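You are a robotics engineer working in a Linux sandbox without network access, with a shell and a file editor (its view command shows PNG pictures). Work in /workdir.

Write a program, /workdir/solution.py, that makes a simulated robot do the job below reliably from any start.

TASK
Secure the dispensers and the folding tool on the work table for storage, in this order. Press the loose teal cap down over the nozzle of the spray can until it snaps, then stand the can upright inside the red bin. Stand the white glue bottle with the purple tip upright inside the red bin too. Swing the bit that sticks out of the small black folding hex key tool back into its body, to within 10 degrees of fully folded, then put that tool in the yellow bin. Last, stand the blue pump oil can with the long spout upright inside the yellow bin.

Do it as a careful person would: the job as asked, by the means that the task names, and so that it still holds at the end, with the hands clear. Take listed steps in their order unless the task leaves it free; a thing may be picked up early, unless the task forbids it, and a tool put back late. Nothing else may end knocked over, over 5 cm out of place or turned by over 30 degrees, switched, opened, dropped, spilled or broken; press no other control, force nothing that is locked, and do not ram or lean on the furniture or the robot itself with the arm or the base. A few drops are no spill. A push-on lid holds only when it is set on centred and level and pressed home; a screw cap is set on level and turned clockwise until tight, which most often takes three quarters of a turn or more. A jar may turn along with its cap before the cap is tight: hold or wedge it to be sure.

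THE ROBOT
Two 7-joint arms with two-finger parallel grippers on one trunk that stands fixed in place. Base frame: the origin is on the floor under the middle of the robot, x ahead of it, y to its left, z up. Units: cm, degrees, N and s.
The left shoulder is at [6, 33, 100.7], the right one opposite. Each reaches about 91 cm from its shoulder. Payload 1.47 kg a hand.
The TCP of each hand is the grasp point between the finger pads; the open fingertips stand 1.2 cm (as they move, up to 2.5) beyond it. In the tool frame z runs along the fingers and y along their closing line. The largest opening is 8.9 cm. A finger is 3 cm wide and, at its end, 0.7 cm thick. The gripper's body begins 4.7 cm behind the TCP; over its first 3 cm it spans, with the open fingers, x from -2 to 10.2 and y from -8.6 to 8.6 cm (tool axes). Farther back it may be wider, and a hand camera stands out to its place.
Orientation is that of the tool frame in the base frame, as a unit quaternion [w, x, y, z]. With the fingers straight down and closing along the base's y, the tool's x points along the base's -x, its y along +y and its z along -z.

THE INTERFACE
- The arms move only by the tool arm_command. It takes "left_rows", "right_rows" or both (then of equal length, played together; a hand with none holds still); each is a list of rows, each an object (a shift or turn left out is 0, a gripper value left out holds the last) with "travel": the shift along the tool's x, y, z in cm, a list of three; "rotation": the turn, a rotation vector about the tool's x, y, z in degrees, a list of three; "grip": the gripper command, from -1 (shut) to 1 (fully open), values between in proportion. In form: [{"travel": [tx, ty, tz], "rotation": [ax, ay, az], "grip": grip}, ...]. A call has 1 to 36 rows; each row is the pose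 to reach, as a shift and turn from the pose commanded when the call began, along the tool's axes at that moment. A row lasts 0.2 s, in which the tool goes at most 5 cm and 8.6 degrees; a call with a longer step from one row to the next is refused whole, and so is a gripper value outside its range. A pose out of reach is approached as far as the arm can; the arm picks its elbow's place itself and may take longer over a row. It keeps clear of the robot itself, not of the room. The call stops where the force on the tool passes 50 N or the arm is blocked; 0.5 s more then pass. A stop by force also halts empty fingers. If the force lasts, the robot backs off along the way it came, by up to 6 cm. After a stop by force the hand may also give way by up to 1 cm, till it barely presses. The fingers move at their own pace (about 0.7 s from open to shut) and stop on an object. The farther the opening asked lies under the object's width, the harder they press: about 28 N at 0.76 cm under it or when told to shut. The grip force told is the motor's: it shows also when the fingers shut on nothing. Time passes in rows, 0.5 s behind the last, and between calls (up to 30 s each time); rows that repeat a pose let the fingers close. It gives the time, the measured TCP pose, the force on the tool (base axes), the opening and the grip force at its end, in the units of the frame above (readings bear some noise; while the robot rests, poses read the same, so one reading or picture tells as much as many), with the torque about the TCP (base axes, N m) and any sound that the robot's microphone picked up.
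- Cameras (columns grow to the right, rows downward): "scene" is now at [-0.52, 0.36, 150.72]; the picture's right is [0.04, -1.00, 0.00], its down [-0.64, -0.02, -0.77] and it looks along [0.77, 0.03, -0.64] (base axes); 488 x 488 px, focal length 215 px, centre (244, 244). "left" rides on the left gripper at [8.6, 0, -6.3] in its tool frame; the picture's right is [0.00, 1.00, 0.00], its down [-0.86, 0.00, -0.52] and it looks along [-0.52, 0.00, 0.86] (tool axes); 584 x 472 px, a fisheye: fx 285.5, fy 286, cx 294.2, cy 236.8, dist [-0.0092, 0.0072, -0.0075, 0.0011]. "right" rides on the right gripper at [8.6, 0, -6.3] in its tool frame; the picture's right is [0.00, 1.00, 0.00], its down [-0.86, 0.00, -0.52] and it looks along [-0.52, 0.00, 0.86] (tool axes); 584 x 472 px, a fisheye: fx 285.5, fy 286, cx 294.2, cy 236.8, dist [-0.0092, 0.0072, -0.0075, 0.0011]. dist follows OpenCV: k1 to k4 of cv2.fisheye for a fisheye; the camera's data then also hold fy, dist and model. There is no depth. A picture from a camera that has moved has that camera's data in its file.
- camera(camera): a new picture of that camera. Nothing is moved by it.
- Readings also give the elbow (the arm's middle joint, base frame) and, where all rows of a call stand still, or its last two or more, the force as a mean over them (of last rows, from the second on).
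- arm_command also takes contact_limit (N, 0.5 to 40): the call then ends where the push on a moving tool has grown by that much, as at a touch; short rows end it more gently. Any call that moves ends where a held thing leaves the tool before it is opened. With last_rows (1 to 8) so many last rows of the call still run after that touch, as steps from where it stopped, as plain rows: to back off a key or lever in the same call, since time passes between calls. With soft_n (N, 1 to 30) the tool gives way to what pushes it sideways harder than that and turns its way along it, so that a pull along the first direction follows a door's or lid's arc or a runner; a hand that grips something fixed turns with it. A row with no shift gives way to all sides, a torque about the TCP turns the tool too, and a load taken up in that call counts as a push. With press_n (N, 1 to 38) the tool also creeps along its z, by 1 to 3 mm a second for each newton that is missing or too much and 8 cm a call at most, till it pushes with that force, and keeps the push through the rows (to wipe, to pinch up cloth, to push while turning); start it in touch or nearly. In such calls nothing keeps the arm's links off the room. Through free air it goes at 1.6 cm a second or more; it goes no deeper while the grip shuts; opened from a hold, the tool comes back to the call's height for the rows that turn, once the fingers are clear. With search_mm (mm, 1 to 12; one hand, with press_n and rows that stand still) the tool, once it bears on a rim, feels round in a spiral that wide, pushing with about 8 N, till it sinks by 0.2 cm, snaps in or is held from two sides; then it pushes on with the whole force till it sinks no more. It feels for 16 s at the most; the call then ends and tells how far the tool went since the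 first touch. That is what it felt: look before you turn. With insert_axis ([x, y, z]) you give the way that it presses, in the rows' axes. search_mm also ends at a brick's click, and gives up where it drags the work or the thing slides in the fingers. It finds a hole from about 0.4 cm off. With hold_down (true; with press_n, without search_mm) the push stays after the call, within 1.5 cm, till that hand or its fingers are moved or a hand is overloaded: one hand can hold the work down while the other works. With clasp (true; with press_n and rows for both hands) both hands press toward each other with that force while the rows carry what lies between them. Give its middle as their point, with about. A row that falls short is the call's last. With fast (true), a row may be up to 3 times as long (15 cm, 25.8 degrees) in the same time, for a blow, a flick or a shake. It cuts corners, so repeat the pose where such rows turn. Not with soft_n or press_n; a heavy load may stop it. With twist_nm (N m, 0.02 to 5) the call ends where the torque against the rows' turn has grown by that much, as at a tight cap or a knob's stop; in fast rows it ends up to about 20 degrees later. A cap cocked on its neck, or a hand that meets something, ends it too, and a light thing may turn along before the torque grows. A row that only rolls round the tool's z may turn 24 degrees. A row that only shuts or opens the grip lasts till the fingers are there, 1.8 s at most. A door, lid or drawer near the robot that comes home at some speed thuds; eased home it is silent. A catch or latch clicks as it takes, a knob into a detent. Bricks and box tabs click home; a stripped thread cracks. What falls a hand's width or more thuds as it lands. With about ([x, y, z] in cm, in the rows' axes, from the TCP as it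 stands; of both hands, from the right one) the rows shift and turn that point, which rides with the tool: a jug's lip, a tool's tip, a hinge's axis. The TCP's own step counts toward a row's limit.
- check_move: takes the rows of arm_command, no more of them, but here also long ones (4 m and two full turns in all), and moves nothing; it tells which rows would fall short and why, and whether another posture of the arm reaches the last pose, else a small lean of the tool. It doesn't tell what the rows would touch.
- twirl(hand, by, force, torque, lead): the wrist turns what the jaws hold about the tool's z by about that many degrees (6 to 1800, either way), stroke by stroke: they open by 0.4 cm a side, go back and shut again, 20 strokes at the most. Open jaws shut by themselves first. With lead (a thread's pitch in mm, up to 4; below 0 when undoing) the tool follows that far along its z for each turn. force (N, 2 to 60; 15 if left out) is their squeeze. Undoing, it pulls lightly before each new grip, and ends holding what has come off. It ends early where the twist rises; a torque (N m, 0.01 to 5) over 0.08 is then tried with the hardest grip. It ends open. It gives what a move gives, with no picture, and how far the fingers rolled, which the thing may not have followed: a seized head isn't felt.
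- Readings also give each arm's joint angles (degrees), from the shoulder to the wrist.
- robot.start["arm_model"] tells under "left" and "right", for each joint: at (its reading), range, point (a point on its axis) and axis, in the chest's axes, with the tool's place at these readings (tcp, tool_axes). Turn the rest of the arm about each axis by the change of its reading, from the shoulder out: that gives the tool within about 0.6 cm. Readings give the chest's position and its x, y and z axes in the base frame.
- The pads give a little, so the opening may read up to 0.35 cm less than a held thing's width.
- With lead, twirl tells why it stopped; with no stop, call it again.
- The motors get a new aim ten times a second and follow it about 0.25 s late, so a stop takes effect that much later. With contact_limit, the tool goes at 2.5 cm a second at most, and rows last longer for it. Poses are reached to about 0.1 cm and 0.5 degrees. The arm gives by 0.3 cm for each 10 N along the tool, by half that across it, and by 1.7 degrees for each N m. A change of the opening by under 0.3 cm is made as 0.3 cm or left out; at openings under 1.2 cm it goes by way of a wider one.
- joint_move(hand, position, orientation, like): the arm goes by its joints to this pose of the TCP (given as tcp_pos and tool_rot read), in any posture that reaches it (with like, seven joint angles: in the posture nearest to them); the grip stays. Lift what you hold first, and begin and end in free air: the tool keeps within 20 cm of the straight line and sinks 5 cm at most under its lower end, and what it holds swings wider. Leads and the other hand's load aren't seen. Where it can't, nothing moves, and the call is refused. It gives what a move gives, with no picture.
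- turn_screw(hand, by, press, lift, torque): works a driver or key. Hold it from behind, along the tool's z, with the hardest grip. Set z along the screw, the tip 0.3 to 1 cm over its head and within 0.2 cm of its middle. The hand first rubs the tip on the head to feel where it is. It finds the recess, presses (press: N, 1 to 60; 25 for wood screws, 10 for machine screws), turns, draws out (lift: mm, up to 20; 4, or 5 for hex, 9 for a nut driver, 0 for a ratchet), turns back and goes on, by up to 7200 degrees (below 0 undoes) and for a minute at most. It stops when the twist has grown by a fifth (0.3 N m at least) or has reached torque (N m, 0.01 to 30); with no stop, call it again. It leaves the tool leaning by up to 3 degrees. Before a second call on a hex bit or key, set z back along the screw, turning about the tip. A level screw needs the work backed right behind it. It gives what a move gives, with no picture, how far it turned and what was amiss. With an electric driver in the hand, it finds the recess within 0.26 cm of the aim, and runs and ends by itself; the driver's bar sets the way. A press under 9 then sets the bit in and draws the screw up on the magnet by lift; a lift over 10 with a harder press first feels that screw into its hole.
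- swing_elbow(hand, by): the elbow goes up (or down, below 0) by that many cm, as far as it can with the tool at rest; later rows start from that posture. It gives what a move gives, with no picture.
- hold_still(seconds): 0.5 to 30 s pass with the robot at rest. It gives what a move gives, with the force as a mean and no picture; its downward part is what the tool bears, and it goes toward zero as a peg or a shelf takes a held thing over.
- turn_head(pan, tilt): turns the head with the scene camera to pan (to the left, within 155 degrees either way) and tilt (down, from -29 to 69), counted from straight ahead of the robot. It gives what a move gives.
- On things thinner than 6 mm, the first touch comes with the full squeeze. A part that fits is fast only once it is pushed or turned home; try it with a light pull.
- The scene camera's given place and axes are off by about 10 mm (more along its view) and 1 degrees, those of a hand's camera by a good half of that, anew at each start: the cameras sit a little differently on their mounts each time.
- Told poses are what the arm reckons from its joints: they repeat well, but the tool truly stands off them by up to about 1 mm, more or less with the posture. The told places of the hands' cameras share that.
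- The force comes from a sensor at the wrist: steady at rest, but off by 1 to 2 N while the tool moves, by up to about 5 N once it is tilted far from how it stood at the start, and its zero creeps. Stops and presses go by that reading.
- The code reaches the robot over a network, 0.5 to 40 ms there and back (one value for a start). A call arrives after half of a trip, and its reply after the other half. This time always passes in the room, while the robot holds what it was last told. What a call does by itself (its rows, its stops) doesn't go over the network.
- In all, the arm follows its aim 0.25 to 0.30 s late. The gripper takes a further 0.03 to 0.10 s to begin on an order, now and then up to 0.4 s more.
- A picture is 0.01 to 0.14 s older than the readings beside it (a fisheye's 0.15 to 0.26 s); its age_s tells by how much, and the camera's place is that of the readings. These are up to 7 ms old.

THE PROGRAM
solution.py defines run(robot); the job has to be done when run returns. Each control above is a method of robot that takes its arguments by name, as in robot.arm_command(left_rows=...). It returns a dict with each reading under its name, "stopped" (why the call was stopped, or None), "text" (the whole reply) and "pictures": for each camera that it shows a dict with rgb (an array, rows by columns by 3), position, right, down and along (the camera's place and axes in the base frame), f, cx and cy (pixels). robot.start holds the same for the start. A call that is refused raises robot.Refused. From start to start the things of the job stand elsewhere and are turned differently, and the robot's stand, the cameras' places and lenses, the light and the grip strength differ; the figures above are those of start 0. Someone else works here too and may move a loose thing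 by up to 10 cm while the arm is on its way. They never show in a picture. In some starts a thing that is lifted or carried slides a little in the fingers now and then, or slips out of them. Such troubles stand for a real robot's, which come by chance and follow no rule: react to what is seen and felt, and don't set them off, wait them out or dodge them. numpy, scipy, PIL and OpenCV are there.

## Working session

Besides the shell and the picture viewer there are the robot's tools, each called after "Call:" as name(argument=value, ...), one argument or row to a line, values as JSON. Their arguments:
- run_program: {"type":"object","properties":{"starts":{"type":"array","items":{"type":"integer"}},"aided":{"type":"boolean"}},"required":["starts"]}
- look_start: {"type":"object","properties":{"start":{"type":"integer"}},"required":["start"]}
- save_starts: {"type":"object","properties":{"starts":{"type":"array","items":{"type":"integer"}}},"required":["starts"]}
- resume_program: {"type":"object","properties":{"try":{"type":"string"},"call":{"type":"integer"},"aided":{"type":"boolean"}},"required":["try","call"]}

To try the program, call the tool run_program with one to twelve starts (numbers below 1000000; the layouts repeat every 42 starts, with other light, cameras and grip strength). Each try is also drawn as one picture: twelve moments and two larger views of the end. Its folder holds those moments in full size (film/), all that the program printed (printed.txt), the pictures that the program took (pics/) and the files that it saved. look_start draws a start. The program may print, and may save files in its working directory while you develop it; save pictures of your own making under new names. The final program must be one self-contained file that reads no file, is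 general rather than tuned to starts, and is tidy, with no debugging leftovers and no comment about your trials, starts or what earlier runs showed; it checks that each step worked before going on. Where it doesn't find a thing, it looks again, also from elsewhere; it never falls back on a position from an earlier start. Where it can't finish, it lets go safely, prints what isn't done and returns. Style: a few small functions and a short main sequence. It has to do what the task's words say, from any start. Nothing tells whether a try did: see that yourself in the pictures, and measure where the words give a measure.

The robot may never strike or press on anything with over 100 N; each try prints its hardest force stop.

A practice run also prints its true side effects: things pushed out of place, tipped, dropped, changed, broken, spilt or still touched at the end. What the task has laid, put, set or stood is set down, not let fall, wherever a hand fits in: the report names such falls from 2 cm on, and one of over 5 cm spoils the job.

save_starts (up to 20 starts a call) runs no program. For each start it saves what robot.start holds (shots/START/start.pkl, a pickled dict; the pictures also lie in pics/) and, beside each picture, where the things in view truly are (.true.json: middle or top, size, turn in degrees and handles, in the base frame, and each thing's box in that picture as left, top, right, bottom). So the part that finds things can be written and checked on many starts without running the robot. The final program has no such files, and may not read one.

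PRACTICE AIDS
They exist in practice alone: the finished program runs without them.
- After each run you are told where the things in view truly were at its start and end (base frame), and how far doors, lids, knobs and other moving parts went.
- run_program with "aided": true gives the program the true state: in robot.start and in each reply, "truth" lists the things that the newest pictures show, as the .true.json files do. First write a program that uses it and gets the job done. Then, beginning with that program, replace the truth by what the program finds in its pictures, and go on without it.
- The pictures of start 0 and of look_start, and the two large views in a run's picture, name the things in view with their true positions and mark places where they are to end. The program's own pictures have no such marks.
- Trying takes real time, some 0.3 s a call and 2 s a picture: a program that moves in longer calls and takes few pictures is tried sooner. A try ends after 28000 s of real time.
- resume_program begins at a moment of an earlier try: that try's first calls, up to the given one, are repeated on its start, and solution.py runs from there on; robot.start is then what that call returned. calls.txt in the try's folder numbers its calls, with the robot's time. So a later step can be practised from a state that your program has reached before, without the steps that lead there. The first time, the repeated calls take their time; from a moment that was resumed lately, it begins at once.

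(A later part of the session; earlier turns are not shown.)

```bash
cd /workdir; wc -l src/*.py; cat src/h_job.py
```

```text
  120 src/a_head.py
  371 src/b_view.py
   24 src/c_hand.py
   63 src/d_arm.py
   88 src/e_rig.py
  227 src/f_plan.py
  174 src/g_bench.py
  547 src/h_job.py
 1614 total


# ---------------------------------------------------------------- picking and placing

class Lost(Trouble):
    """A thing is not where it should be, on the table or in the fingers."""


def spare_spots(bench, name, hand, grasp, yaws=range(0, 360, 30)):
    """Poses on the free table, away from its edge and where either hand can take a thing over."""
    x, y = (bench.free - [bench.area[0] + 17, 10]).T
    costs = np.hypot(np.maximum(x / 8, -x / 3), y / 15)
    feet = np.array([[[x, y, bench.height + 1]] for x, y in bench.free])
    best = np.argsort(costs + 9 * (room(feet, bench.without(name), bench.wall) < 3))[:40]
    return options((shift(*bench.free[k], bench.height) @ turn(z=yaw), costs[k]) for k in best for yaw in yaws)


def side_spots(bench, name, hand, grasp):
    """Spare spots for the cap on its side, on which it cannot roll toward the table's edge."""
    spots, costs = spare_spots(bench, name, hand, grasp, (-20, 0, 20, 160, 180, 200))
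    return spots @ shift(-2.3, 0, 3.3) @ turn(y=90), costs


def homes(bench, name, hand, grasp):
    return slots(name, bench.things[TARGETS[name]])


def hover_of(name):
    return HOVER if name == 'cap' else OVER_BIN


def goals(bench, name, hand, grasp, spots):
    """Rated poses of a hand that puts a thing on one of a kind of spots."""
    around = bench.without(name, 'can') if spots is homes else bench.without(name)
    skin = skin_of(name, grasp, grasp.width + 1)
    return rate(bench, hand, spots(bench, name, hand, grasp), grasp, skin, around, hover_of(name))


def best_goal(bench, hand, spots):
    """The pose in which a hand had best put its load down, or None."""
    move = best_move(options([(hand.pose, 0)]), goals(bench, hand.load[0], hand, hand.load[1], spots))
    return move and move[2]


def best_of(plans):
    """Of plans that begin with their merit, the rest of the best one; None if none will do."""
    merit, *rest = max(plans, key=lambda found: found[0], default=[-np.inf])
    return rest if merit > -np.inf else None


def plan(bench, name, spots, grasps=None):
    """The hand, the grasp and the hand's pose with which a thing can be taken to a spot, or None."""
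    plans = []
    for hand, grasp in itertools.product(bench.hands, grasps or GRASPS[name]):
        poses, merits = rate(bench, hand, stances(name, bench.things[name]), grasp, hand_points(grasp.width + 2),
                             bench.without(name))
        merits -= sum(3 * (apart(poses, pose) < 2) * (angle(poses, pose) < 14) for pose in bench.blocked)
        if len(poses) and (move := best_move((poses, merits), goals(bench, name, hand, grasp, spots))):
            plans.append((move[0], hand, grasp, move[1]))
    return best_of(plans)


def withdraw(bench, hand, pose, rise=HOVER):
    """Take a hand straight up from a pose and on to where it is over everything."""
    hover = shift(z=rise) @ pose
    hand.glide(hover, *column(hand.arm, hover, max(bench.height + CLEAR, hover[2, 3])), step=3)


def come_over(bench, hand, name, pose, opening):
    """Bring an empty hand from above to hover over a pose, and see that the thing is still there."""
    def stays(now):
        return now is not None and apart(was, now) < 1.8 and angle(was, now) < 12

    was, hover = bench.things[name], shift(z=HOVER) @ pose
    way = column(hand.arm, hover, bench.height + CLEAR)[::-1]
    for sure in lean_of(was) > FALLEN, True:
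        bench.park(bench.other(hand))
        hand.swing(way[0])
        hand.grip(opening)
        stopped = hand.glide(*way, hover, step=2.5)
        if not stopped and (sure or stays(bench.spot(name, [hand.look()], 12))):
            return
        withdraw(bench, hand, pose)
        bench.locate(name)
        if stopped or not stays(bench.things[name]):
            raise Lost(f'the {name} is not where it was seen')


def height_of(bench, hand):
    """How high over the table a hand holds its load."""
    return place(hand.pose @ np.linalg.inv(hand.load[1].pose), BULK[hand.load[0]])[:, 2].min() - bench.height


def let_go(bench, hand, rise=HOVER, backward=False):
    """Open the fingers, draw them back along themselves if asked to, and go up."""
    name, grasp = hand.load
    bench.things[name] = upright(name, hand.pose @ np.linalg.inv(grasp.pose))
    bench.things[name][2, 3] = bench.floor(name)
    hand.grip(max(hand.opening, grasp.width) + 1)
    hand.load = None
    if backward:
        hand.glide(hand.pose @ BACK, step=1.5)
    withdraw(bench, hand, hand.pose, rise)


def check_hold(bench, hand, stopped=None):
    """Make sure that the load is in the fingers; where it has slid, put it down if the table is near."""
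    name, grasp = hand.load
    if stopped or abs(hand.opening - grasp.width) > .6:
        hand.rest()
        hand.sag = 3
        if hand.opening < .5 or height_of(bench, hand) < 5:
            if hand.opening >= .5:
                hand.glide(shift(z=-height_of(bench, hand)) @ hand.pose, step=.3, contact_limit=3)
            let_go(bench, hand)
            raise Lost(f'the {name} is not in the fingers')


def grab(bench, name, hand, grasp, *way):
    """Come down round a thing along a way and shut the fingers."""
    come_over(bench, hand, name, way[0], grasp.width + 2)
    if hand.glide(*way, step=1, contact_limit=5):
        bench.blocked.append(way[-1])
        withdraw(bench, hand, way[0])
        raise Lost(f'something is in the way to the {name}')
    hand.grip(0)
    hand.load, hand.sag = (name, grasp), 0


def pick(bench, name, hand, grasp, pose):
    """Grip a thing and see that it comes along."""
    grab(bench, name, hand, grasp, pose)
    check_hold(bench, hand)
    check_hold(bench, hand, hand.glide(shift(z=LOW) @ pose, step=1))


def plan_righting(bench, name):
    """The hand, the grasp and the hand's way with which a fallen thing is best stood up, or None."""
    def worst(hand, poses, width):
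        """For each row of poses, the merit of its worst."""
        flat, skin = poses.reshape(-1, 4, 4), hand_points(width + 1.2)
        merits = merits_of(bench, hand, shift(z=-.25) @ flat, skin, around, (0,)) - flat[:, 2, 2]
        return merits.reshape(poses.shape[:2]).min(1)

    pose, around, starts, plans = bench.things[name], bench.without(name), [], []
    ways, costs = options(rightings(name, pose, bench.floor(name)))
    gaps, inset = room(place(ways[:, 2:], BULK[name]), around, bench.wall), ways[:, -1, 0, 3] - bench.area[0]
    costs += 2 * np.maximum(1.5 - gaps, 0).mean(1) + np.maximum(9 - inset, 0) / 3 + 9 * (inset < 4)
    ways, costs = (x[np.argsort(costs + 9 * (gaps[:, -1] < .3))[:50]] for x in (ways, costs))
    for hand, (rank, (neck, width)) in itertools.product(bench.hands, enumerate(NECKS[name])):
        grasps, extra = neck_grasps(name, pose, neck, width)
        first = pose @ grasps[:, 0]
        merits = worst(hand, np.stack([first, first @ BACK, shift(z=HOVER) @ first @ BACK], 1), width)
        starts += [(merit, hand, grasp, width) for merit, grasp in zip(merits - extra - rank / 2, grasps)]
    for merit, hand, grasp, width in sorted(starts, key=lambda found: -found[0])[:50]:
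        poses = ways @ spread(grasp, 4)[[0, 1, 2, 3, 3, 3, 3]]
        merits = merit + worst(hand, np.concatenate([poses, poses[:, -1:] @ BACK], 1), width) - costs
        plans.append((merits.max(), hand, Grasp(grasp[1], width, 0), poses[np.argmax(merits)]))
    return best_of(plans)


def stand_up(bench, name, hand, grasp, way):
    """Raise a fallen thing by its neck, lightly held at first, and let go once it rests upright."""
    grab(bench, name, hand, grasp, way[0] @ BACK, way[0])
    for opening, part in (hand.opening - .2, way[1:4]), (0, way[4:]):
        hand.grip(opening)
        if hand.opening < .5 or hand.glide(*part, step=2, contact_limit=20):
            break
    else:
        hand.rest()
        hand.glide(shift(z=-5) @ hand.pose, step=.3, contact_limit=3)
    let_go(bench, hand, backward=True)


def way_to(bench, hand, goal):
    """The rows to a goal that keep the load lowest and farthest from the table's edge."""
    def risk(rows):
        feet = (rows @ np.linalg.inv(grasp.pose))[:, :3, 3] - [bench.area[0], 0, bench.height]
        fall = np.clip((feet[:, 2] - 3) / 8, .15, 1) * np.clip(3 - feet[:, 0] / 7, 1, 3) + 3 * (feet[:, 0] < 3)
        return fall.sum() + 10 * np.clip(1 - hand.arm.solve(rows)[1] / 4, 0, 3).sum()

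    name, grasp = hand.load
    skin, skyline = skin_of(name, grasp, grasp.width), bench.skyline(name) + hand.sag
    direct, swell = arc(hand.arm, hand.pose, goal), np.minimum(3 - abs(np.linspace(-3, 3, 50)), 1)
    return min((low_way(np.array([shift(bulge * part) for part in swell]) @ direct, skin, skyline)
                for bulge in range(-8, 25, 4)), key=risk)


def carry(bench, hand, goal):
    for _ in range(3):
        target = shift(z=hand.sag) @ goal
        stopped = apart(hand.pose, target) > .5 and hand.follow(way_to(bench, hand, target))
        check_hold(bench, hand, stopped)
        if not stopped:
            return
    raise Trouble(f'the arm is stopped while it carries the {hand.load[0]}')


def set_down(bench, hand, pose, rise, slack):
    """Bring the load to a pose and let go once it rests; gives False if it does not, or too high."""
    carry(bench, hand, shift(z=LOW) @ pose)
    touched = hand.glide(shift(z=-1.5) @ pose, step=.3, contact_limit=3)
    check_hold(bench, hand)
    if touched and hand.pose[2, 3] - pose[2, 3] < slack + hand.sag:
        let_go(bench, hand, rise)
        return True
    hand.glide(shift(z=rise) @ pose, step=2)
    return False


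def put_aside(bench, hand, spots=spare_spots):
    """Put the load on a spare spot."""
    for _ in range(4):
        goal = best_goal(bench, hand, spots)
        if goal is None:
            break
        if set_down(bench, hand, goal, HOVER, slack=3):
            return
        bench.free = bench.free[np.linalg.norm(bench.free - goal[:2, 3], axis=1) > 8]
    raise Trouble(f'there is no place to put the {hand.load[0]} down')


def target_stays(bench, hand, hover):
    """Look past the load at its target, if need be also from over it, and take down its place."""
    name, grasp = hand.load
    target, views = TARGETS[name], []
    back = shift(*-10 * np.cross(hover[:3, 1], [0, 0, -1]) + [0, 0, 5]) @ hover
    for pose in hand.pose, hover, back:
        carry(bench, hand, pose)
        views.append(hand.look(place(np.linalg.inv(grasp.pose), BULK[name])))
        now = bench.spot(target, views, 13)
        if now is not None and apart(bench.things[target], now) < .9:
            return True
    if now is not None:
        bench.note(target, now)
    return False


def put_home(bench, hand):
    """Take the load to its target, following that if it has been moved; gives whether it worked."""
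    name = hand.load[0]
    rise = hover_of(name)
    for _ in range(3):
        goal = best_goal(bench, hand, homes)
        if goal is not None and target_stays(bench, hand, shift(z=rise) @ goal):
            return set_down(bench, hand, goal, rise, slack=1.2 if name == 'cap' else 3)
    return False


def relocate(bench, name, spots=spare_spots):
    """Take a thing to one of a kind of spots; gives False if no hand can."""
    if found := plan(bench, name, spots):
        pick(bench, name, *found)
        put_aside(bench, found[0], spots)
    return bool(found)


def make_room(bench, name):
    """Move a small thing that stands near this one, and is not stowed yet, out of the way."""
    bench.free = bench.free[np.linalg.norm(bench.free - bench.things[name][:2, 3], axis=1) > NEAR]
    for other in sorted(bench.without(name), key=lambda other: apart(bench.things[other], bench.things[name])):
        if other in GRASPS and not bench.stowed(other) and apart(bench.things[other], bench.things[name]) < NEAR:
            bench.locate(other)
            if relocate(bench, other):
                return
    raise Trouble(f'no hand can get at the {name}')


def plan_dragging(bench, name):
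    """The hand, its pose and the pull that take a lying thing to open table, or None.

    The tool is pulled across its length, so that it tips over if it stands on edge; a round thing
    is pulled along it, so that it does not roll away.
    """
    pose, around, plans = bench.things[name], bench.without(name), []
    body = place(pose, BULK[name])
    middle = body.mean(0)
    foot = shift(*middle[:2]) @ turn(z=yaw_of(pose) + 90 if name == 'tool' else yaw_of(leaning(pose)))
    top = min(body[:, 2].max(), middle[2] + 4)
    bearings = range(0, 360, 30) if name == 'glue' else (-30, 0, 30, 150, 180, 210)
    for hand, bearing, length in itertools.product(bench.hands, bearings, (4, 7)):
        frame = foot @ turn(z=bearing)
        pull = shift(*frame[:3, 0] * length)
        poses = np.array([frame @ shift(.6) @ turn(z=yaw) @ press_at(top, tilt).pose
                          for yaw in range(0, 360, 30) for tilt in (15, 30)])
        merits = np.min([merits_of(bench, hand, ends, hand_points(0), around, (HOVER, 0))
                         for ends in (poses, pull @ poses)], 0)
        if merits.max() > -np.inf and room(place(pull, body), around, bench.wall) > .5:
            ring = place(pull @ foot, lathe((6 if name == 'tool' else 11, bench.height + 1)))
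            merit = merits.max() + 3 * room(ring[:, None], around, bench.wall).mean() + length / 4
            merit -= np.linalg.norm(bench.free - ring.mean(0)[:2], axis=1).min() / 3
            merit -= max(bench.area[0] + 12 - ring[:, 0].mean(), 0)
            plans.append((merit, hand, poses[np.argmax(merits)], pull))
    return best_of(plans)


def drag(bench, name, hand, pose, pull):
    """Draw a thing along with the shut fingertips on its top."""
    come_over(bench, hand, name, pose, 0)
    if hand.glide(shift(z=-1.5) @ pose, step=.3, contact_limit=3):
        hand.glide(pull @ hand.pose, step=.3, press_n=4)
        bench.things[name] = pull @ bench.things[name]
    withdraw(bench, hand, hand.pose)


def liftable(bench, name):
    return name == 'cap' or lean_of(bench.things[name]) < 25


def rearrange(bench, name):
    """Bring a thing that no hand can take where it has to go into a better state or place."""
    lean = lean_of(bench.things[name])
    if liftable(bench, name) and relocate(bench, name):
        return
    if found := name in NECKS and lean > FALLEN and plan_righting(bench, name):
        stand_up(bench, name, *found)
    elif found := (name == 'tool' or name in NECKS and lean > 65) and plan_dragging(bench, name):
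        drag(bench, name, *found)
    else:
        make_room(bench, name)


def move(bench, name):
    """Take a thing to its home, or do what has to come before that; gives whether it is home."""
    if found := liftable(bench, name) and plan(bench, name, homes):
        pick(bench, name, *found)
        if put_home(bench, found[0]):
            return True
        put_aside(bench, found[0])
    else:
        rearrange(bench, name)
    return False


# ---------------------------------------------------------------- the steps of the job

def come_to_cap(bench, grasps, yaws, opening):
    """Hover over the cap on the can; gives the hand and the pose to go down to."""
    choices = options((bench.things['capped can'] @ turn(z=yaw), 0) for yaw in yaws)
    plans = [(merit, hand, pose) for hand, grasp in itertools.product(bench.hands, grasps)
             for pose, merit in zip(*rate(bench, hand, choices, grasp, hand_points(opening),
                                          bench.without('capped can')))]
    if not plans:
        raise Trouble('no hand can get at the cap')
    hand, pose = best_of(plans)
    come_over(bench, hand, 'capped can', pose, opening)
    return hand, pose


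def press_cap(bench):
    """Press on the cap with shut fingers, and harder if no snap has been heard."""
    hand, pose = come_to_cap(bench, PRESSES, range(0, 360, 15), 0)
    hand.glide(shift(z=2) @ pose)
    hand.glide(shift(z=-3) @ pose, step=.15, contact_limit=18)
    if not bench.heard('snap'):
        hand.glide(shift(z=-3) @ pose, step=.15, contact_limit=20)
    withdraw(bench, hand, pose)


def centre_cap(bench, heading):
    """Line the cap up with the can by closing the fingers lightly on both."""
    yaws = [heading + side + yaw for side in (0, 180) for yaw in range(-30, 31, 15)]
    hand, pose = come_to_cap(bench, GRASPS['capped can'], yaws, 8.8)
    if not hand.glide(pose, step=1, contact_limit=5):
        hand.grip(6)
        hand.grip(8.8)
    withdraw(bench, hand, pose)


def fetch_cap(bench):
    """Bring the cap to the can; one that is upside down is first laid on its side."""
    views, pose = bench.locate('cap'), bench.things['cap']
    if lean_of(pose) > FALLEN or hollow_sign(views, pose) < .25:
        move(bench, 'cap')
    elif not relocate(bench, 'cap', side_spots):
        rearrange(bench, 'cap')


def cap_is_on(bench):
    """Look whether the cap is on the can, and take the two down as one thing or as two."""
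    if 'capped can' in bench.things:
        bench.things['can'] = bench.things['cap'] = bench.things.pop('capped can')
    views = bench.locate('can')
    if share(views, 'teal', place(bench.things['can'], [lathe((2, 15), (2, 17))])).mean() > .6:
        del bench.things['cap']
        bench.things['capped can'] = bench.things.pop('can')
    return 'capped can' in bench.things


def cap_can(bench):
    """Set the cap on the can and press it until it snaps."""
    presses = 0
    for _ in range(16):
        with contextlib.suppress(Lost):
            if not cap_is_on(bench):
                fetch_cap(bench)
                continue
            if presses:
                centre_cap(bench, 90 * presses + 45)
            press_cap(bench)
            if bench.heard('snap'):
                return
            presses += 1
    raise Trouble('the cap could not be snapped on the can')


# The shut fingertips of the pushing hand, in the tool's frame: they come over the bit, push it
# down and round the hinge, and end under the body.
SWEEP = np.array([shift(*HINGE) @ shift(ahead, 0, up) @ turn(y=-55) @ shift(z=-finger_reach(0)) for ahead, up in (
    (13, 1), (7, 4.2), (3.2, 4.2), (3.2, 0), (2.9, -1.3), (2.3, -2.3), (1.2, -3), (-1, -3.2), (-3.2, -3))])
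FOLDED = 1.8    # how far the fingertips rise from there to a bit that is all the way in
BIT_SEEN, KEYS_SEEN = .17, .21


def upper_side(upturned):
    """The tool's own frame in that of the tool as it lies."""
    return shift(z=HINGE[2]) @ turn(x=180 * upturned) @ shift(z=-HINGE[2])


def tipped_up(bench, holder, grasp, spots, upturned):
    """Over each spot, the lowest pose of the tool, nose up, in which it can be folded; and its cost."""
    pushes, pusher = upper_side(upturned) @ SWEEP[[0, 2, 5, -1]], bench.other(holder)
    skin = np.vstack([BULK['tool'], place(grasp.pose, hand_points(4.1)[::5]), *place(pushes, hand_points(0)[::5])])
    skyline, frames, costs = bench.skyline('tool') - LOW + 1, [], []
    for pitch in (0, 20, 40) if upturned else (45, 57, 68):
        poses = spots @ turn(y=-pitch)
        poses[:, 2, 3] += shortfall(poses, skin, skyline)
        margins = np.min([holder.arm.solve(poses @ grasp.pose)[1], pusher.arm.solve(poses @ pushes[-1])[1],
                          pusher.arm.solve(shift(z=ABOVE) @ poses @ pushes[0])[1]], 0)
        frames.append(poses)
        costs.append((poses[:, 2, 3] - bench.height) / 3 + np.maximum(10 - margins, 0))
    return np.array(frames)[np.argmin(costs, 0), range(len(spots))], np.min(costs, 0)


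def folding_spots(bench, name, hand, grasp, upturned):
    """Spare spots on which the tool's hinge points toward the other hand, and it can be folded."""
    spots, costs = spare_spots(bench, name, hand, grasp, np.arange(-30, 31, 15) - 90 * hand.arm.sign)
    costs += tipped_up(bench, hand, TAIL_GRASPS[0] if upturned else grasp, spots, upturned)[1]
    return spots, np.where(costs < 25, costs, np.inf)


def sweep(pusher, frame):
    """Swing the bit round and press it in; gives whether it went in all the way."""
    way = frame @ SWEEP
    if pusher.glide(*way[1:], step=.7, contact_limit=8):
        pusher.glide(*way[max(np.argmin(apart(way, pusher.pose)) - 1, 0)::-1], step=1)
        return False
    pusher.glide(frame @ shift(z=3) @ SWEEP[-1], step=.2, contact_limit=4)
    depth = apart(way[-1], pusher.pose)
    pusher.glide(way[-1], way[-1] @ BACK, way[0], step=2)
    return abs(depth - FOLDED) < .45


def fold(bench, holder, spot, upturned):
    """Tip the tool up over a spot and fold it with the other hand; gives whether the bit is felt to be in."""
    pusher, grasp = bench.other(holder), holder.load[1]
    tipped = tipped_up(bench, holder, grasp, spot[None] @ np.linalg.inv(grasp.pose), upturned)[0][0]
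    ready = tipped @ upper_side(upturned) @ SWEEP[0]
    carry(bench, holder, shift(z=LOW) @ spot)
    pusher.grip(0)
    carry(bench, holder, tipped @ grasp.pose)
    stopped = pusher.swing(shift(z=ABOVE) @ ready) or pusher.glide(ready, step=2, contact_limit=8)
    folded = not stopped and sweep(pusher, tipped @ upper_side(upturned))
    pusher.glide(shift(z=ABOVE) @ ready)
    bench.park(pusher)
    check_hold(bench, holder)
    return folded


def fold_tool(bench, upturned):
    """Fold the tool and put it down, or do what has to come before that; gives whether it is folded."""
    flat, spots = lean_of(bench.things['tool']) < FALLEN, functools.partial(folding_spots, upturned=upturned)
    if found := flat and plan(bench, 'tool', spots, TAIL_GRASPS if upturned else None):
        pick(bench, 'tool', *found)
        folded = fold(bench, found[0], best_goal(bench, found[0], spots), upturned)
        put_aside(bench, found[0])
        return folded
    if not (flat and upturned and relocate(bench, 'tool', spots)):
        rearrange(bench, 'tool')
    return False


def is_home(bench, name):
    return bench.inside(name, TARGETS[name]) and lean_of(bench.things[name]) < FALLEN


def stow_tool(bench):
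    """Fold the tool and set it down in its bin; it is folded anew after a fall, unless on its back."""
    folded = shaken = placed = False
    for _ in range(30):
        bench.locate('yellow bin')
        views, pose = bench.locate('tool'), bench.things['tool']
        upturned = key_sign(views, pose, -1) > KEYS_SEEN
        folded = folded and (upturned or not shaken) and bit_sign(views, pose) < BIT_SEEN
        if folded and placed and is_home(bench, 'tool'):
            return
        try:
            placed = folded and move(bench, 'tool')
            folded, shaken = folded or fold_tool(bench, upturned), False
        except Lost:
            placed, shaken = False, True
    raise Trouble('the tool could not be folded and put in the yellow bin')


def stow(bench, name):
    """Set a thing down in its bin, and again until it is seen to stand there."""
    for _ in range(15):
        bench.locate(TARGETS[name])
        bench.locate(name)
        with contextlib.suppress(Lost):
            if move(bench, name) and bench.locate(name) and is_home(bench, name):
                return
    raise Trouble(f'the {name} could not be put in the {TARGETS[name]}')


def stow_glue(bench):
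    """Stow the glue, and see that the can beside it has stayed upright."""
    stow(bench, 'glue')
    bench.locate('capped can')
    if not is_home(bench, 'capped can'):
        stow(bench, 'capped can')


def clear_hands(bench):
    """Set down whatever is still held, and take the hands away."""
    for hand in bench.hands:
        with contextlib.suppress(Trouble, hand.robot.Refused):
            if hand.load:
                put_aside(bench, hand)
            bench.park(hand)


def run(robot):
    bench = Bench(robot)
    steps = [('finding the things', Bench.survey),
             ('capping the spray can', cap_can),
             ('standing the can in the red bin', lambda bench: stow(bench, 'capped can')),
             ('standing the glue in the red bin', stow_glue),
             ('folding the tool and putting it in the yellow bin', stow_tool),
             ('standing the oil can in the yellow bin', lambda bench: stow(bench, 'oil can'))]
    for done, (_, step) in enumerate(steps):
        try:
            step(bench)
        except (Trouble, robot.Refused) as trouble:
            print(f'Stopped: {trouble}. Not done:', '; '.join(what for what, _ in steps[done:]))
            break
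    clear_hands(bench)
```

```bash
cd /workdir; cat src/g_bench.py
```

```text
# ---------------------------------------------------------------- the work table

# Poses of the left hand for an overview, from the table's front edge: position, heading and
# tilt. The right hand mirrors them.
OVERVIEW = [((6, 12, 35), -45, 15), ((10, 14, 34), -30, 50), ((14, 28, 34), 45, 10),
            ((8, 44, 35), 35, 42), ((0, 33, 40), 0, 25)]
GRID = np.dstack(np.mgrid[10:110., -90:80.])
SEEN = .55      # the share of its outline that must show for a thing to count as found
SEEN_AGAIN = .35    # and the share that will do where it was expected
FALLEN = 11     # a thing that leans by more does not stand


class Bench:
    """The two hands and what is known of the table before them."""

    def __init__(self, robot):
        self.hands = Hand(robot, 'left'), Hand(robot, 'right')
        self.things = {}    # the pose of each thing
        self.blocked = []   # the poses that a hand could not get to
        self.height = self.area = self.wall = self.free = self.clutter = None

    def other(self, hand):
        return self.hands[hand is self.hands[0]]

    def heard(self, sound):
        return any(sound in hand.heard for hand in self.hands)

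    def park(self, hand):
        pose = shift(36, 42 * hand.arm.sign, 112) @ pointing(15 * hand.arm.sign, 5)
        if apart(hand.pose, pose) > 2:
            hand.swing(pose)

    def views_from(self, hand, poses):
        self.park(self.other(hand))
        views = []
        for pose in poses:
            hand.swing(pose)
            views.append(hand.look())
        return views

    def overview(self, hand):
        front, sign = np.clip(self.area[0], 33, 50), hand.arm.sign
        return self.views_from(hand, [shift(front + x, sign * y, self.height + z) @ pointing(sign * heading, tilt)
                                      for (x, y, z), heading, tilt in OVERVIEW])

    def survey(self):
        """Calibrate the cameras, measure the table and get a first idea of where things are."""
        for hand in self.hands:
            hand.glide(shift(z=max(0, 112 - hand.pose[2, 3])) @ hand.pose)
        first = self.views_from(self.hands[0], [shift(40, y, 112) @ pointing(0, 35) for y in (10, 22, 34)])
        self.measure_top(first, calibrate(first)[1])
        views, points = [], []
        for hand in self.hands:
            own = self.overview(hand)
            hand.mount, seen = calibrate(own)
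            views, points = views + own, points + [seen]
        bare = self.measure_top(views, np.vstack(points))
        for name in ('red bin', 'yellow bin', 'oil can', 'glue', 'cap', 'can', 'tool'):
            self.things[name] = recognise(name, views, self.height, self.area, self.taken(name))[0]
        self.free, self.clutter = self.free_spots(bare), self.measure_clutter(views)

    def measure_top(self, views, points):
        """Find the table's height, its edges and the wall on its right; gives where it is bare."""
        self.height = table_height(points)
        x, y = GRID.transpose(2, 0, 1)
        bare = share(views, 'wood', np.dstack([x, y, 0 * x + self.height])) > .35
        top = cv2.morphologyEx(bare.astype(np.uint8), cv2.MORPH_OPEN, np.ones((7, 7), np.uint8))
        _, labels, sizes, _ = cv2.connectedComponentsWithStats(top)
        top = labels == 1 + np.argmax(sizes[1:, cv2.CC_STAT_AREA])
        front = np.percentile([line[on].min() for line, on in zip(x.T, top.T) if on.any()], 15)
        right = np.percentile([line[on].min() for line, on in zip(y, top) if on.any()], 20)
        self.area, self.wall = (front, front + 55, right, 70), right - 7
        return bare

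    def free_spots(self, bare):
        """Places on the table with no clutter near them."""
        for pose in self.taken(None):
            bare |= np.linalg.norm(GRID - pose[:2, 3], axis=2) < 5
        free = cv2.erode(bare.astype(np.uint8), cv2.getStructuringElement(cv2.MORPH_ELLIPSE, (13, 13)))
        return GRID[::3, ::3][free[::3, ::3] > 0]

    def measure_clutter(self, views):
        """How high other things stand among the job's: as high as no view sees the table through them."""
        x, y = GRID.transpose(2, 0, 1)
        feet, span = np.dstack([x, y, 0 * x + self.height]), [pose[1, 3] for pose in self.things.values()]
        hidden = np.array([share(views, 'wood', feet + [0, 0, z]) < .3 for z in range(1, 30)])
        known = binary_fill_holes(room(feet[:, :, None], self.things, -200) < 3)
        among = (x > self.area[0] + 3) & (y > min(span)) & (y < max(span)) & ~known
        tops = np.maximum(np.cumprod(hidden, 0).sum(0), 1.2 * hidden[:17].sum(0)) * among
        return cv2.dilate(cv2.medianBlur(np.uint8(tops), 3), np.ones((7, 7), np.uint8))

    def skyline(self, name):
        """For each cell of GRID, the height that a thing has to stay over while it is carried."""
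        points = np.moveaxis(np.mgrid[10:110., -90:80., 0:22.], 0, -1) + [0, 0, self.height]
        blocked = room(points[..., None, :], self.without(name), -200) < 1.8
        return self.height + LOW + np.maximum((blocked * np.arange(-1, 21)).max(2), self.clutter)

    def taken(self, name):
        """The poses of the small things other than this one."""
        return [pose for other, pose in self.things.items() if other != name and 'bin' not in other]

    def without(self, *names):
        return {name: pose for name, pose in self.things.items() if name not in names}

    def spot(self, name, views, radius, least=SEEN):
        """A thing's pose if the views show it on the table within a radius of where it was, else None."""
        was, limits = upright(name, self.things[name]), np.reshape(self.area, (2, 2)) + [-3, 3]
        was[2, 3] = self.floor(name)
        area = np.ravel([np.clip(np.clip(at, *ends) + [-radius, radius], *ends) for at, ends in zip(was[:2, 3], limits)])
        pose, quality = recognise(name, views, was[2, 3], area, [] if 'bin' in name else self.taken(name), was)
        if name in TARGETS and len(views) > 1 and quality < .8:
            fallen, better = recognise_fallen(name, views, was[2, 3], area)
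            plain = better > max(quality + .04, least + (.1 if name == 'tool' else -.1))
            if plain and lean_of(fallen) > (50 if name == 'cap' else FALLEN):
                return fallen
        stayed = apart(pose, self.things[name]) < 1.8 and 'bin' not in name
        return pose if quality > (SEEN_AGAIN if stayed else least) else None

    def note(self, name, pose):
        """Take down a thing's new pose; what is in a bin goes along with it."""
        motion = pose @ np.linalg.inv(self.things[name])
        if 'bin' in name and angle(pose, self.things[name]) < 90:
            for other in [other for other in self.things if self.inside(other, name)]:
                self.things[other] = upright(other, motion @ self.things[other])
        self.things[name] = pose

    def inside(self, name, container):
        x, y, _ = (np.linalg.inv(self.things[container]) @ self.things[name])[:3, 3]
        return name != container and abs(x) < 10 and abs(y) < 6

    def stowed(self, name):
        return self.inside(name, 'red bin') or self.inside(name, 'yellow bin')

    def floor(self, name):
        return self.height + BIN_FLOOR * self.stowed(name)

    def views_over(self, name, aside):
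        """Two views down on a thing, taken so far to either side of it."""
        middle = place(self.things[name], [(0, 0, 8 * (name in NECKS))])[0]
        hand, chosen = self.hands[int(middle[1] < -2)], []
        over = shift(*middle[:2], self.height + CLEAR) @ turn(z=hand.arm.azimuth(shift(*middle)))
        for side in (aside, -aside):
            poses = np.array([over @ shift(-aside - back, side) @ pointing(0, tilt)
                              for back in (-3, 3, 9, -10, 16) for tilt in (28, 15, 42, 0)])
            poses[:, 1, 3] = np.maximum(poses[:, 1, 3], self.wall + 11)
            chosen.append(poses[np.argmax(np.minimum(hand.arm.solve(poses)[1], 8))])
        return self.views_from(hand, chosen)

    def look_at(self, name):
        """Find a thing near where it was, from more sides unless it plainly stands; gives the views."""
        views = []
        for aside in 6.5, 11:
            views += self.views_over(name, aside)
            if (pose := self.spot(name, views, 2.3 * aside)) is not None:
                self.note(name, pose)
                if lean_of(pose) < FALLEN or len(views) > 2:
                    return views

    def locate(self, name):
        """Find a thing anew, if need be anywhere on the table; gives the views of it."""
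        if views := self.look_at(name):
            return views
        pose = self.spot(name, sum(map(self.overview, self.hands), []), 70, SEEN / 2)
        if pose is not None:
            self.note(name, pose)
            if views := self.look_at(name):
                return views
        raise Trouble(f'the {name} cannot be found')


def upright(name, pose):
    return shift(*pose[:3, 3]) @ turn(z=0 if name in ROUND else yaw_of(pose))
```

```bash
cd /workdir; cat src/a_head.py src/c_hand.py src/d_arm.py src/e_rig.py
```

```text
"""Cap the spray can, fold the hex key tool and put four things away in two bins.

Lengths are in cm, angles in degrees; a pose is a 4 x 4 matrix in the base frame.
"""
import contextlib
import functools
import itertools
from collections import namedtuple

import cv2
import numpy as np
from scipy.ndimage import binary_fill_holes, gaussian_filter
from scipy.optimize import least_squares
from scipy.spatial import ConvexHull
from scipy.spatial.transform import Rotation, Slerp


class Trouble(Exception):
    """A step did not work."""


# ---------------------------------------------------------------- geometry

def shift(x=0.0, y=0.0, z=0.0):
    pose = np.eye(4)
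    pose[:3, 3] = x, y, z
    return pose


def turn(x=0.0, y=0.0, z=0.0):
    pose = np.eye(4)
    pose[:3, :3] = Rotation.from_rotvec([x, y, z], degrees=True).as_matrix()
    return pose


def place(pose, points):
    """Points given in the frame of a pose (or of a stack of poses), in the outer frame."""
    return np.asarray(points) @ np.swapaxes(pose[..., :3, :3], -1, -2) + pose[..., None, :3, 3]


def yaw_of(pose):
    return np.degrees(np.arctan2(pose[1, 0], pose[0, 0]))


def lean_of(pose):
    return np.degrees(np.arccos(np.clip(pose[..., 2, 2], -1, 1)))


def apart(a, b):
    return np.linalg.norm((a - b)[..., :3, 3], axis=-1)


def pointing(heading, tilt):
    """Fingers down, then raised by tilt toward heading, with the camera on the upper side."""
    return turn(z=heading) @ turn(y=-tilt) @ turn(x=180)


def lathe(*profile):
    """Points of a round body, from (radius, height) pairs."""
    angles = np.radians(np.arange(0, 360, 7.5))
    return np.array([(r * np.cos(a), r * np.sin(a), z) for r, z in profile for a in angles])


def tube(a, b):
    """Points of a piece of the oil can's spout."""
    ball = lathe(*((.38 * np.cos(t), .38 * np.sin(t)) for t in np.linspace(-1.5, 1.5, 7)))[::4]
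    return np.vstack([ball + a, ball + b])


def block(*levels):
    """Corners of a box, from (half length, half width, height) triples."""
    return np.array([(a * i, b * j, z) for a, b, z in levels for i in (-1, 1) for j in (-1, 1)])


# ---------------------------------------------------------------- what things look like
# A thing's frame lies in the middle of its foot. Its x points to a bin's low front, to the
# hex tool's hinge and to the oil can's handle.

HUES = {'red': (-14, 7, .55), 'wood': (7, 27, .33), 'brass': (27, 55, .3), 'yellow': (33, 55, .5),
        'teal': (155, 198, .25), 'blue': (208, 240, .28), 'purple': (255, 310, .28)}
CAP_SEAT = 13.0     # height of the cap's lower edge once it has snapped on
BIN_FLOOR = 0.4
ROUND = ('cap', 'can', 'capped can')
TARGETS = {'cap': 'can', 'capped can': 'red bin', 'glue': 'red bin', 'tool': 'yellow bin',
           'oil can': 'yellow bin'}
HINGE = np.array([3.35, 0.0, 1.1])
SPOUT = np.array([(-1, 0, 14.7), (-2, 0, 16.1), (-4, 0, 17.4), (-6, 0, 17.9), (-8, 0, 18.2),
                  (-10, 0, 18.2), (-11.8, 0, 18.2)])
BIN = [block((11.4, 7.1, 0), (11.55, 7.25, 6.6)), block((.1, 7.1, 0), (.4, 7.4, 12.5)) - [11.3, 0, 0],
       *(block((11.4, .1, 0), (11.7, .4, 12.5)) + [0, y, 0] for y in (-7, 7))]
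SHOULDER = np.vstack([lathe((1.4, 12.9)), *(lathe((2.1, 7.5), (2.1, 9.3)) + [x, 0, 0] for x in (-1.2, 1.2))])
CAP = lathe((3.28, 0), (3.2, 4.35), (3.0, 4.6))

# Convex parts, each with its colour.
OUTLINES = {
    'cap': [('teal', CAP)],
    'can': [('tin', lathe((3.3, .2), (3.3, 12.6), (2.7, 13.6), (1.6, 14.6)))],
    'capped can': [('teal', CAP + [0, 0, CAP_SEAT]), ('pale', lathe((3.3, .2), (3.3, CAP_SEAT)))],
    'glue': [('purple', lathe((1.5, 13), (1.5, 14.7), (.2, 16.8))), ('pale', SHOULDER)],
    'tool': [('grey', block((3.6, 1.95, .7), (3.6, 1.95, 1.8)))],
    'tool on edge': [('grey', block((3.7, .95, .2), (3.7, .95, 3.9)))],
    'oil can': [('blue', lathe((3.9, .2), (3.9, 7), (2, 9.3))),
                ('brass', lathe((1.95, 9.4), (1.95, 11.1))),
                ('brass', tube(*SPOUT[:2])), ('brass', tube(*SPOUT[3::2]))],
    'red bin': [('red', part) for part in BIN],
    'yellow bin': [('yellow', part) for part in BIN],
}
BANDS = {'capped can': [('teal', lathe((3.3, .6), (3.3, 1.9)))]}     # they tell which way a thing lies
# Level cuts (colour, height, half length, half width); a cut as long as it is wide is round.
CUTS = {
    'cap': [('teal', .5, 3.2, 3.2), ('teal', 4.3, 3.2, 3.2)],
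    'can': [('tin', 3, 3.2, 3.2), ('tin', 7, 3.2, 3.2), ('tin', 11, 3.2, 3.2), ('pale', 14, 2, 2)],
    'capped can': [('pale', 5, 3.2, 3.2), ('teal', 13.5, 3.2, 3.2), ('teal', 17.3, 3.2, 3.2)],
    'glue': [('purple', 13, 1.5, 1.5), ('purple', 14.6, 1.5, 1.5)],
    'tool': [('grey', 1.2, 3.8, 2), ('dark', 1.2, 3.8, 2)],
    'tool on edge': [('grey', 1, 3.8, 1.1), ('grey', 3.4, 3.8, 1.1)],
    'oil can': [('blue', 1, 3.8, 3.8), ('blue', 6.5, 3.8, 3.8)],
    'red bin': [('red', .5, 11.4, 7.1), ('red', 12, 11.7, 7.4)],
    'yellow bin': [('yellow', .5, 11.4, 7.1), ('yellow', 12, 11.7, 7.4)],
}


def finger_reach(opening):
    """How far the fingertips stand beyond the TCP; they swing out as they shut."""
    return np.sqrt(5.5 ** 2 - (opening / 2 - .9) ** 2) - 3.0


def hand_parts(opening):
    """The hand as convex parts of eight corners each, in the tool frame; the fingers come first."""
    def level(x0, x1, y0, y1, z):
        return [(x0, y0, z), (x0, y1, z), (x1, y0, z), (x1, y1, z)]

    pad, tip, knee = opening / 2, finger_reach(opening), 5.6 + opening / 3
    finger = [level(-1.5, 1.5, pad, pad + .75, tip) + level(-1.5, 1.5, pad, pad + 1.6, tip - 1.6),
              level(-1.5, 1.5, pad, pad + 1.6, tip - 1.6) + level(-1.5, 1.5, pad, pad + 1.8, tip - 4.6),
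              level(-1.2, 1.2, pad, pad + 1.8, tip - 4.6) + level(-1.2, 1.2, 2, knee, tip - 7.2)]
    body = [level(-2.6, 2.7, -5, 5, -4.6) + level(-3, 3.2, -5.3, 5.3, -9.5),
            level(-3, 3.2, -5.3, 5.3, -9.5) + level(-3.8, 3.8, -4.4, 4.4, -15),
            level(-1.2, 1.2, -knee, knee, tip - 7.2) + level(-1.2, 1.2, -5.5, 5.5, -9.5),
            level(-6, -3, -2, 2, -8.1) + level(-6, -3, -2, 2, -12),
            level(8.8, 10, -1.8, 1.8, -6.2) + level(6.7, 11.4, -1.8, 1.8, -9.3),
            level(3, 10, -1.5, 1.5, -10.1) + level(3, 8, -1.5, 1.5, -12.5),
            level(-4.5, 4.5, -4.5, 4.5, -15) + level(-5.5, 5.5, -5.5, 5.5, -28)]
    return np.concatenate([finger, np.array(finger) * [1, -1, 1], body])


@functools.cache
def hand_points(opening):
    """Points on the hand's skin, close enough together to test for collisions."""
    skin = []
    for part in hand_parts(opening):
        grid = part.reshape(2, 2, 2, 3)
        for axis in range(3):
            near, far = grid.take(0, axis), grid.take(1, axis)
            grid = np.linspace(near, far, 2 + int(abs(far - near).max() / 1.2), axis=axis)
        skin += [grid.take([0, -1], axis).reshape(-1, 3) for axis in range(3)]
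    return np.unique(np.vstack(skin).round(2), axis=0)


class Arm:
    """The kinematics of one arm, held with its elbow up."""

    def __init__(self, start, hand):
        model = start['arm_model'][hand]
        chest, tool = shift(*start['chest position']), shift(*model['tcp'])
        chest[:3, :3] = np.transpose(start['chest axes'])
        tool[:3, :3] = Rotation.from_matrix(np.transpose(model['tool_axes'])).as_matrix()
        self.at, self.tool = np.array(model['at']), chest @ tool
        self.points = place(chest, model['point'])
        self.axes = np.array(model['axis']) @ chest[:3, :3].T
        self.sign = np.sign(self.points[0, 1])

    def azimuth(self, pose):
        offset = pose[..., :3, 3] - self.points[0]
        return np.degrees(np.arctan2(offset[..., 1], offset[..., 0]))

    def forward(self, joints):
        """Tool poses and Jacobians for a stack of joint angles."""
        pose, points, axes = np.tile(np.eye(4), (len(joints), 1, 1)), [], []
        for point, axis, angles in zip(self.points, self.axes, (joints - self.at).T):
            points.append(place(pose, [point])[:, 0])
            axes.append(pose[:, :3, :3] @ axis)
            step = np.tile(np.eye(4), (len(joints), 1, 1))
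            step[:, :3, :3] = Rotation.from_rotvec(np.outer(angles, axis), degrees=True).as_matrix()
            step[:, :3, 3] = point - step[:, :3, :3] @ point
            pose = pose @ step
        pose = pose @ self.tool
        swing = np.cross(axes, pose[:, :3, 3] - np.array(points)) / 30
        return pose, np.concatenate([swing, axes], 2).transpose(1, 2, 0)

    def solve(self, poses):
        """Joint angles for a stack of poses, and their margin to stops and singular postures."""
        joints = np.tile([0., 20, 0, 100, 0, 70, 0], (len(poses), 1))
        joints[:, 0] = self.azimuth(poses) * self.axes[0, 2]
        for _ in range(24):
            now, jacobian = self.forward(joints)
            jacobian[:, :, 2] = 0
            twist = Rotation.from_matrix(poses[:, :3, :3] @ now[:, :3, :3].transpose(0, 2, 1))
            error = np.c_[(poses - now)[:, :3, 3] / 30, twist.as_rotvec()]
            normal = jacobian.transpose(0, 2, 1) @ jacobian + 1e-3 * np.eye(7)
            step = np.linalg.solve(normal, jacobian.transpose(0, 2, 1) @ error[..., None])[..., 0]
            joints += np.degrees(step) / np.maximum(1, 2.5 * abs(step).max(1, keepdims=True))
        joints = (joints + 180) % 360 - 180
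        j = joints.T
        margin = np.min([j[1] + 70, j[3] - 30, 160 - j[3], 110 - abs(j[4]), j[5] - 10, 150 - j[5],
                         172 - abs(j[6]), 2 * (22 + self.sign * poses[:, 1, 3])], 0)
        return joints, np.where(np.linalg.norm(error, axis=1) < .005, margin, -99)


# ---------------------------------------------------------------- moving

def angle(a, b):
    """By how much two poses, or stacks of poses, are turned against each other."""
    return np.degrees(np.arccos(np.clip(((a * b)[..., :3, :3].sum((-1, -2)) - 1) / 2, -1, 1)))


def mileage(poses):
    """How far along a way each of its poses lies; a turn of 1.7 degrees counts as a cm."""
    steps = np.maximum(apart(poses[1:], poses[:-1]), angle(poses[1:], poses[:-1]) / 1.7)
    return np.r_[0, np.cumsum(steps + 1e-5)]


def spread(poses, count):
    """So many evenly spaced poses on the straight ways from the first of the poses to the last."""
    marks, found = mileage(poses), np.tile(np.eye(4), (count, 1, 1))
    at = np.linspace(0, marks[-1], count)
    found[:, :3, :3] = Slerp(marks, Rotation.from_matrix(poses[:, :3, :3]))(at).as_matrix()
    found[:, :3, 3] = np.transpose([np.interp(at, marks, line) for line in poses[:, :3, 3].T])
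    return found


def path(poses, step=4.0):
    """Rows that lead through the poses, at most step cm apart."""
    poses = np.array(poses)
    return spread(poses, int(mileage(poses)[-1] / step) + 2)[1:]


class Hand:
    """One arm with its gripper and its camera."""

    def __init__(self, robot, side):
        self.robot, self.side, self.arm = robot, side, Arm(robot.start, side)
        self.mount, self.heard = np.zeros(6), ''
        self.load = None    # the name of what the hand holds, and its grasp
        self.sag = 0        # how much lower than gripped it may hang
        self.read(robot.start)

    def read(self, reply):
        w, *xyz = reply[self.side + '_tool_rot']
        self.pose = shift(*reply[self.side + '_tcp_pos'])
        self.pose[:3, :3] = Rotation.from_quat([*xyz, w]).as_matrix()
        self.opening, self.reply = reply[self.side + '_grip_width'], reply
        self.force = np.array(reply[self.side + '_ft_force'])
        self.heard += reply['text'].partition('heard:')[2]
        return reply['stopped']

    def command(self, rows, **options):
        return self.read(self.robot.arm_command(**{self.side + '_rows': rows}, **options))

    def follow(self, rows, **options):
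        """Go through the poses, one in each row; gives the reason if the arm was stopped."""
        for first in range(0, len(rows), 32):
            part = np.concatenate([path([self.pose, rows[first]], 4.5)[:-1], rows[first:first + 32]])
            steps = np.linalg.inv(self.pose) @ part
            twists = Rotation.from_matrix(steps[:, :3, :3]).as_rotvec(degrees=True)
            stopped = self.command([{'travel': pose[:3, 3].tolist(), 'rotation': twist.tolist()}
                                    for pose, twist in zip(steps, twists)], **options)
            if stopped or mileage(np.array([self.pose, part[-1]]))[-1] > 4:
                return stopped or 'out of reach'

    def glide(self, *poses, step=4.0, **options):
        return self.follow(path([self.pose, *poses], step), **options)

    def swing(self, pose):
        """Go by the joints to a pose in free air."""
        *xyz, w = Rotation.from_matrix(pose[:3, :3]).as_quat()
        joints = self.arm.solve(pose[None])[0][0]
        try:
            return self.read(self.robot.joint_move(hand=self.side, position=pose[:3, 3].tolist(),
                                                   orientation=[w, *xyz], like=joints.tolist()))
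        except self.robot.Refused:
            way = self.arm.forward(np.linspace(self.reply[self.side + '_joint angles'], joints, 16))[0]
            way[:, 2, 3] = np.maximum(way[:, 2, 3], min(self.pose[2, 3], pose[2, 3]))
            return self.glide(*way[1:-1], pose)

    def grip(self, opening):
        self.command([{'grip': float(np.clip(opening / 8.89 * 2 - 1, -1, 1))}])

    def rest(self):
        self.read(self.robot.hold_still(seconds=.5))

    def look(self, hidden=None):
        self.rest()
        picture = self.robot.camera(camera=self.side)['pictures'][self.side]
        return View(picture, self.mount, self.opening, hidden)
```

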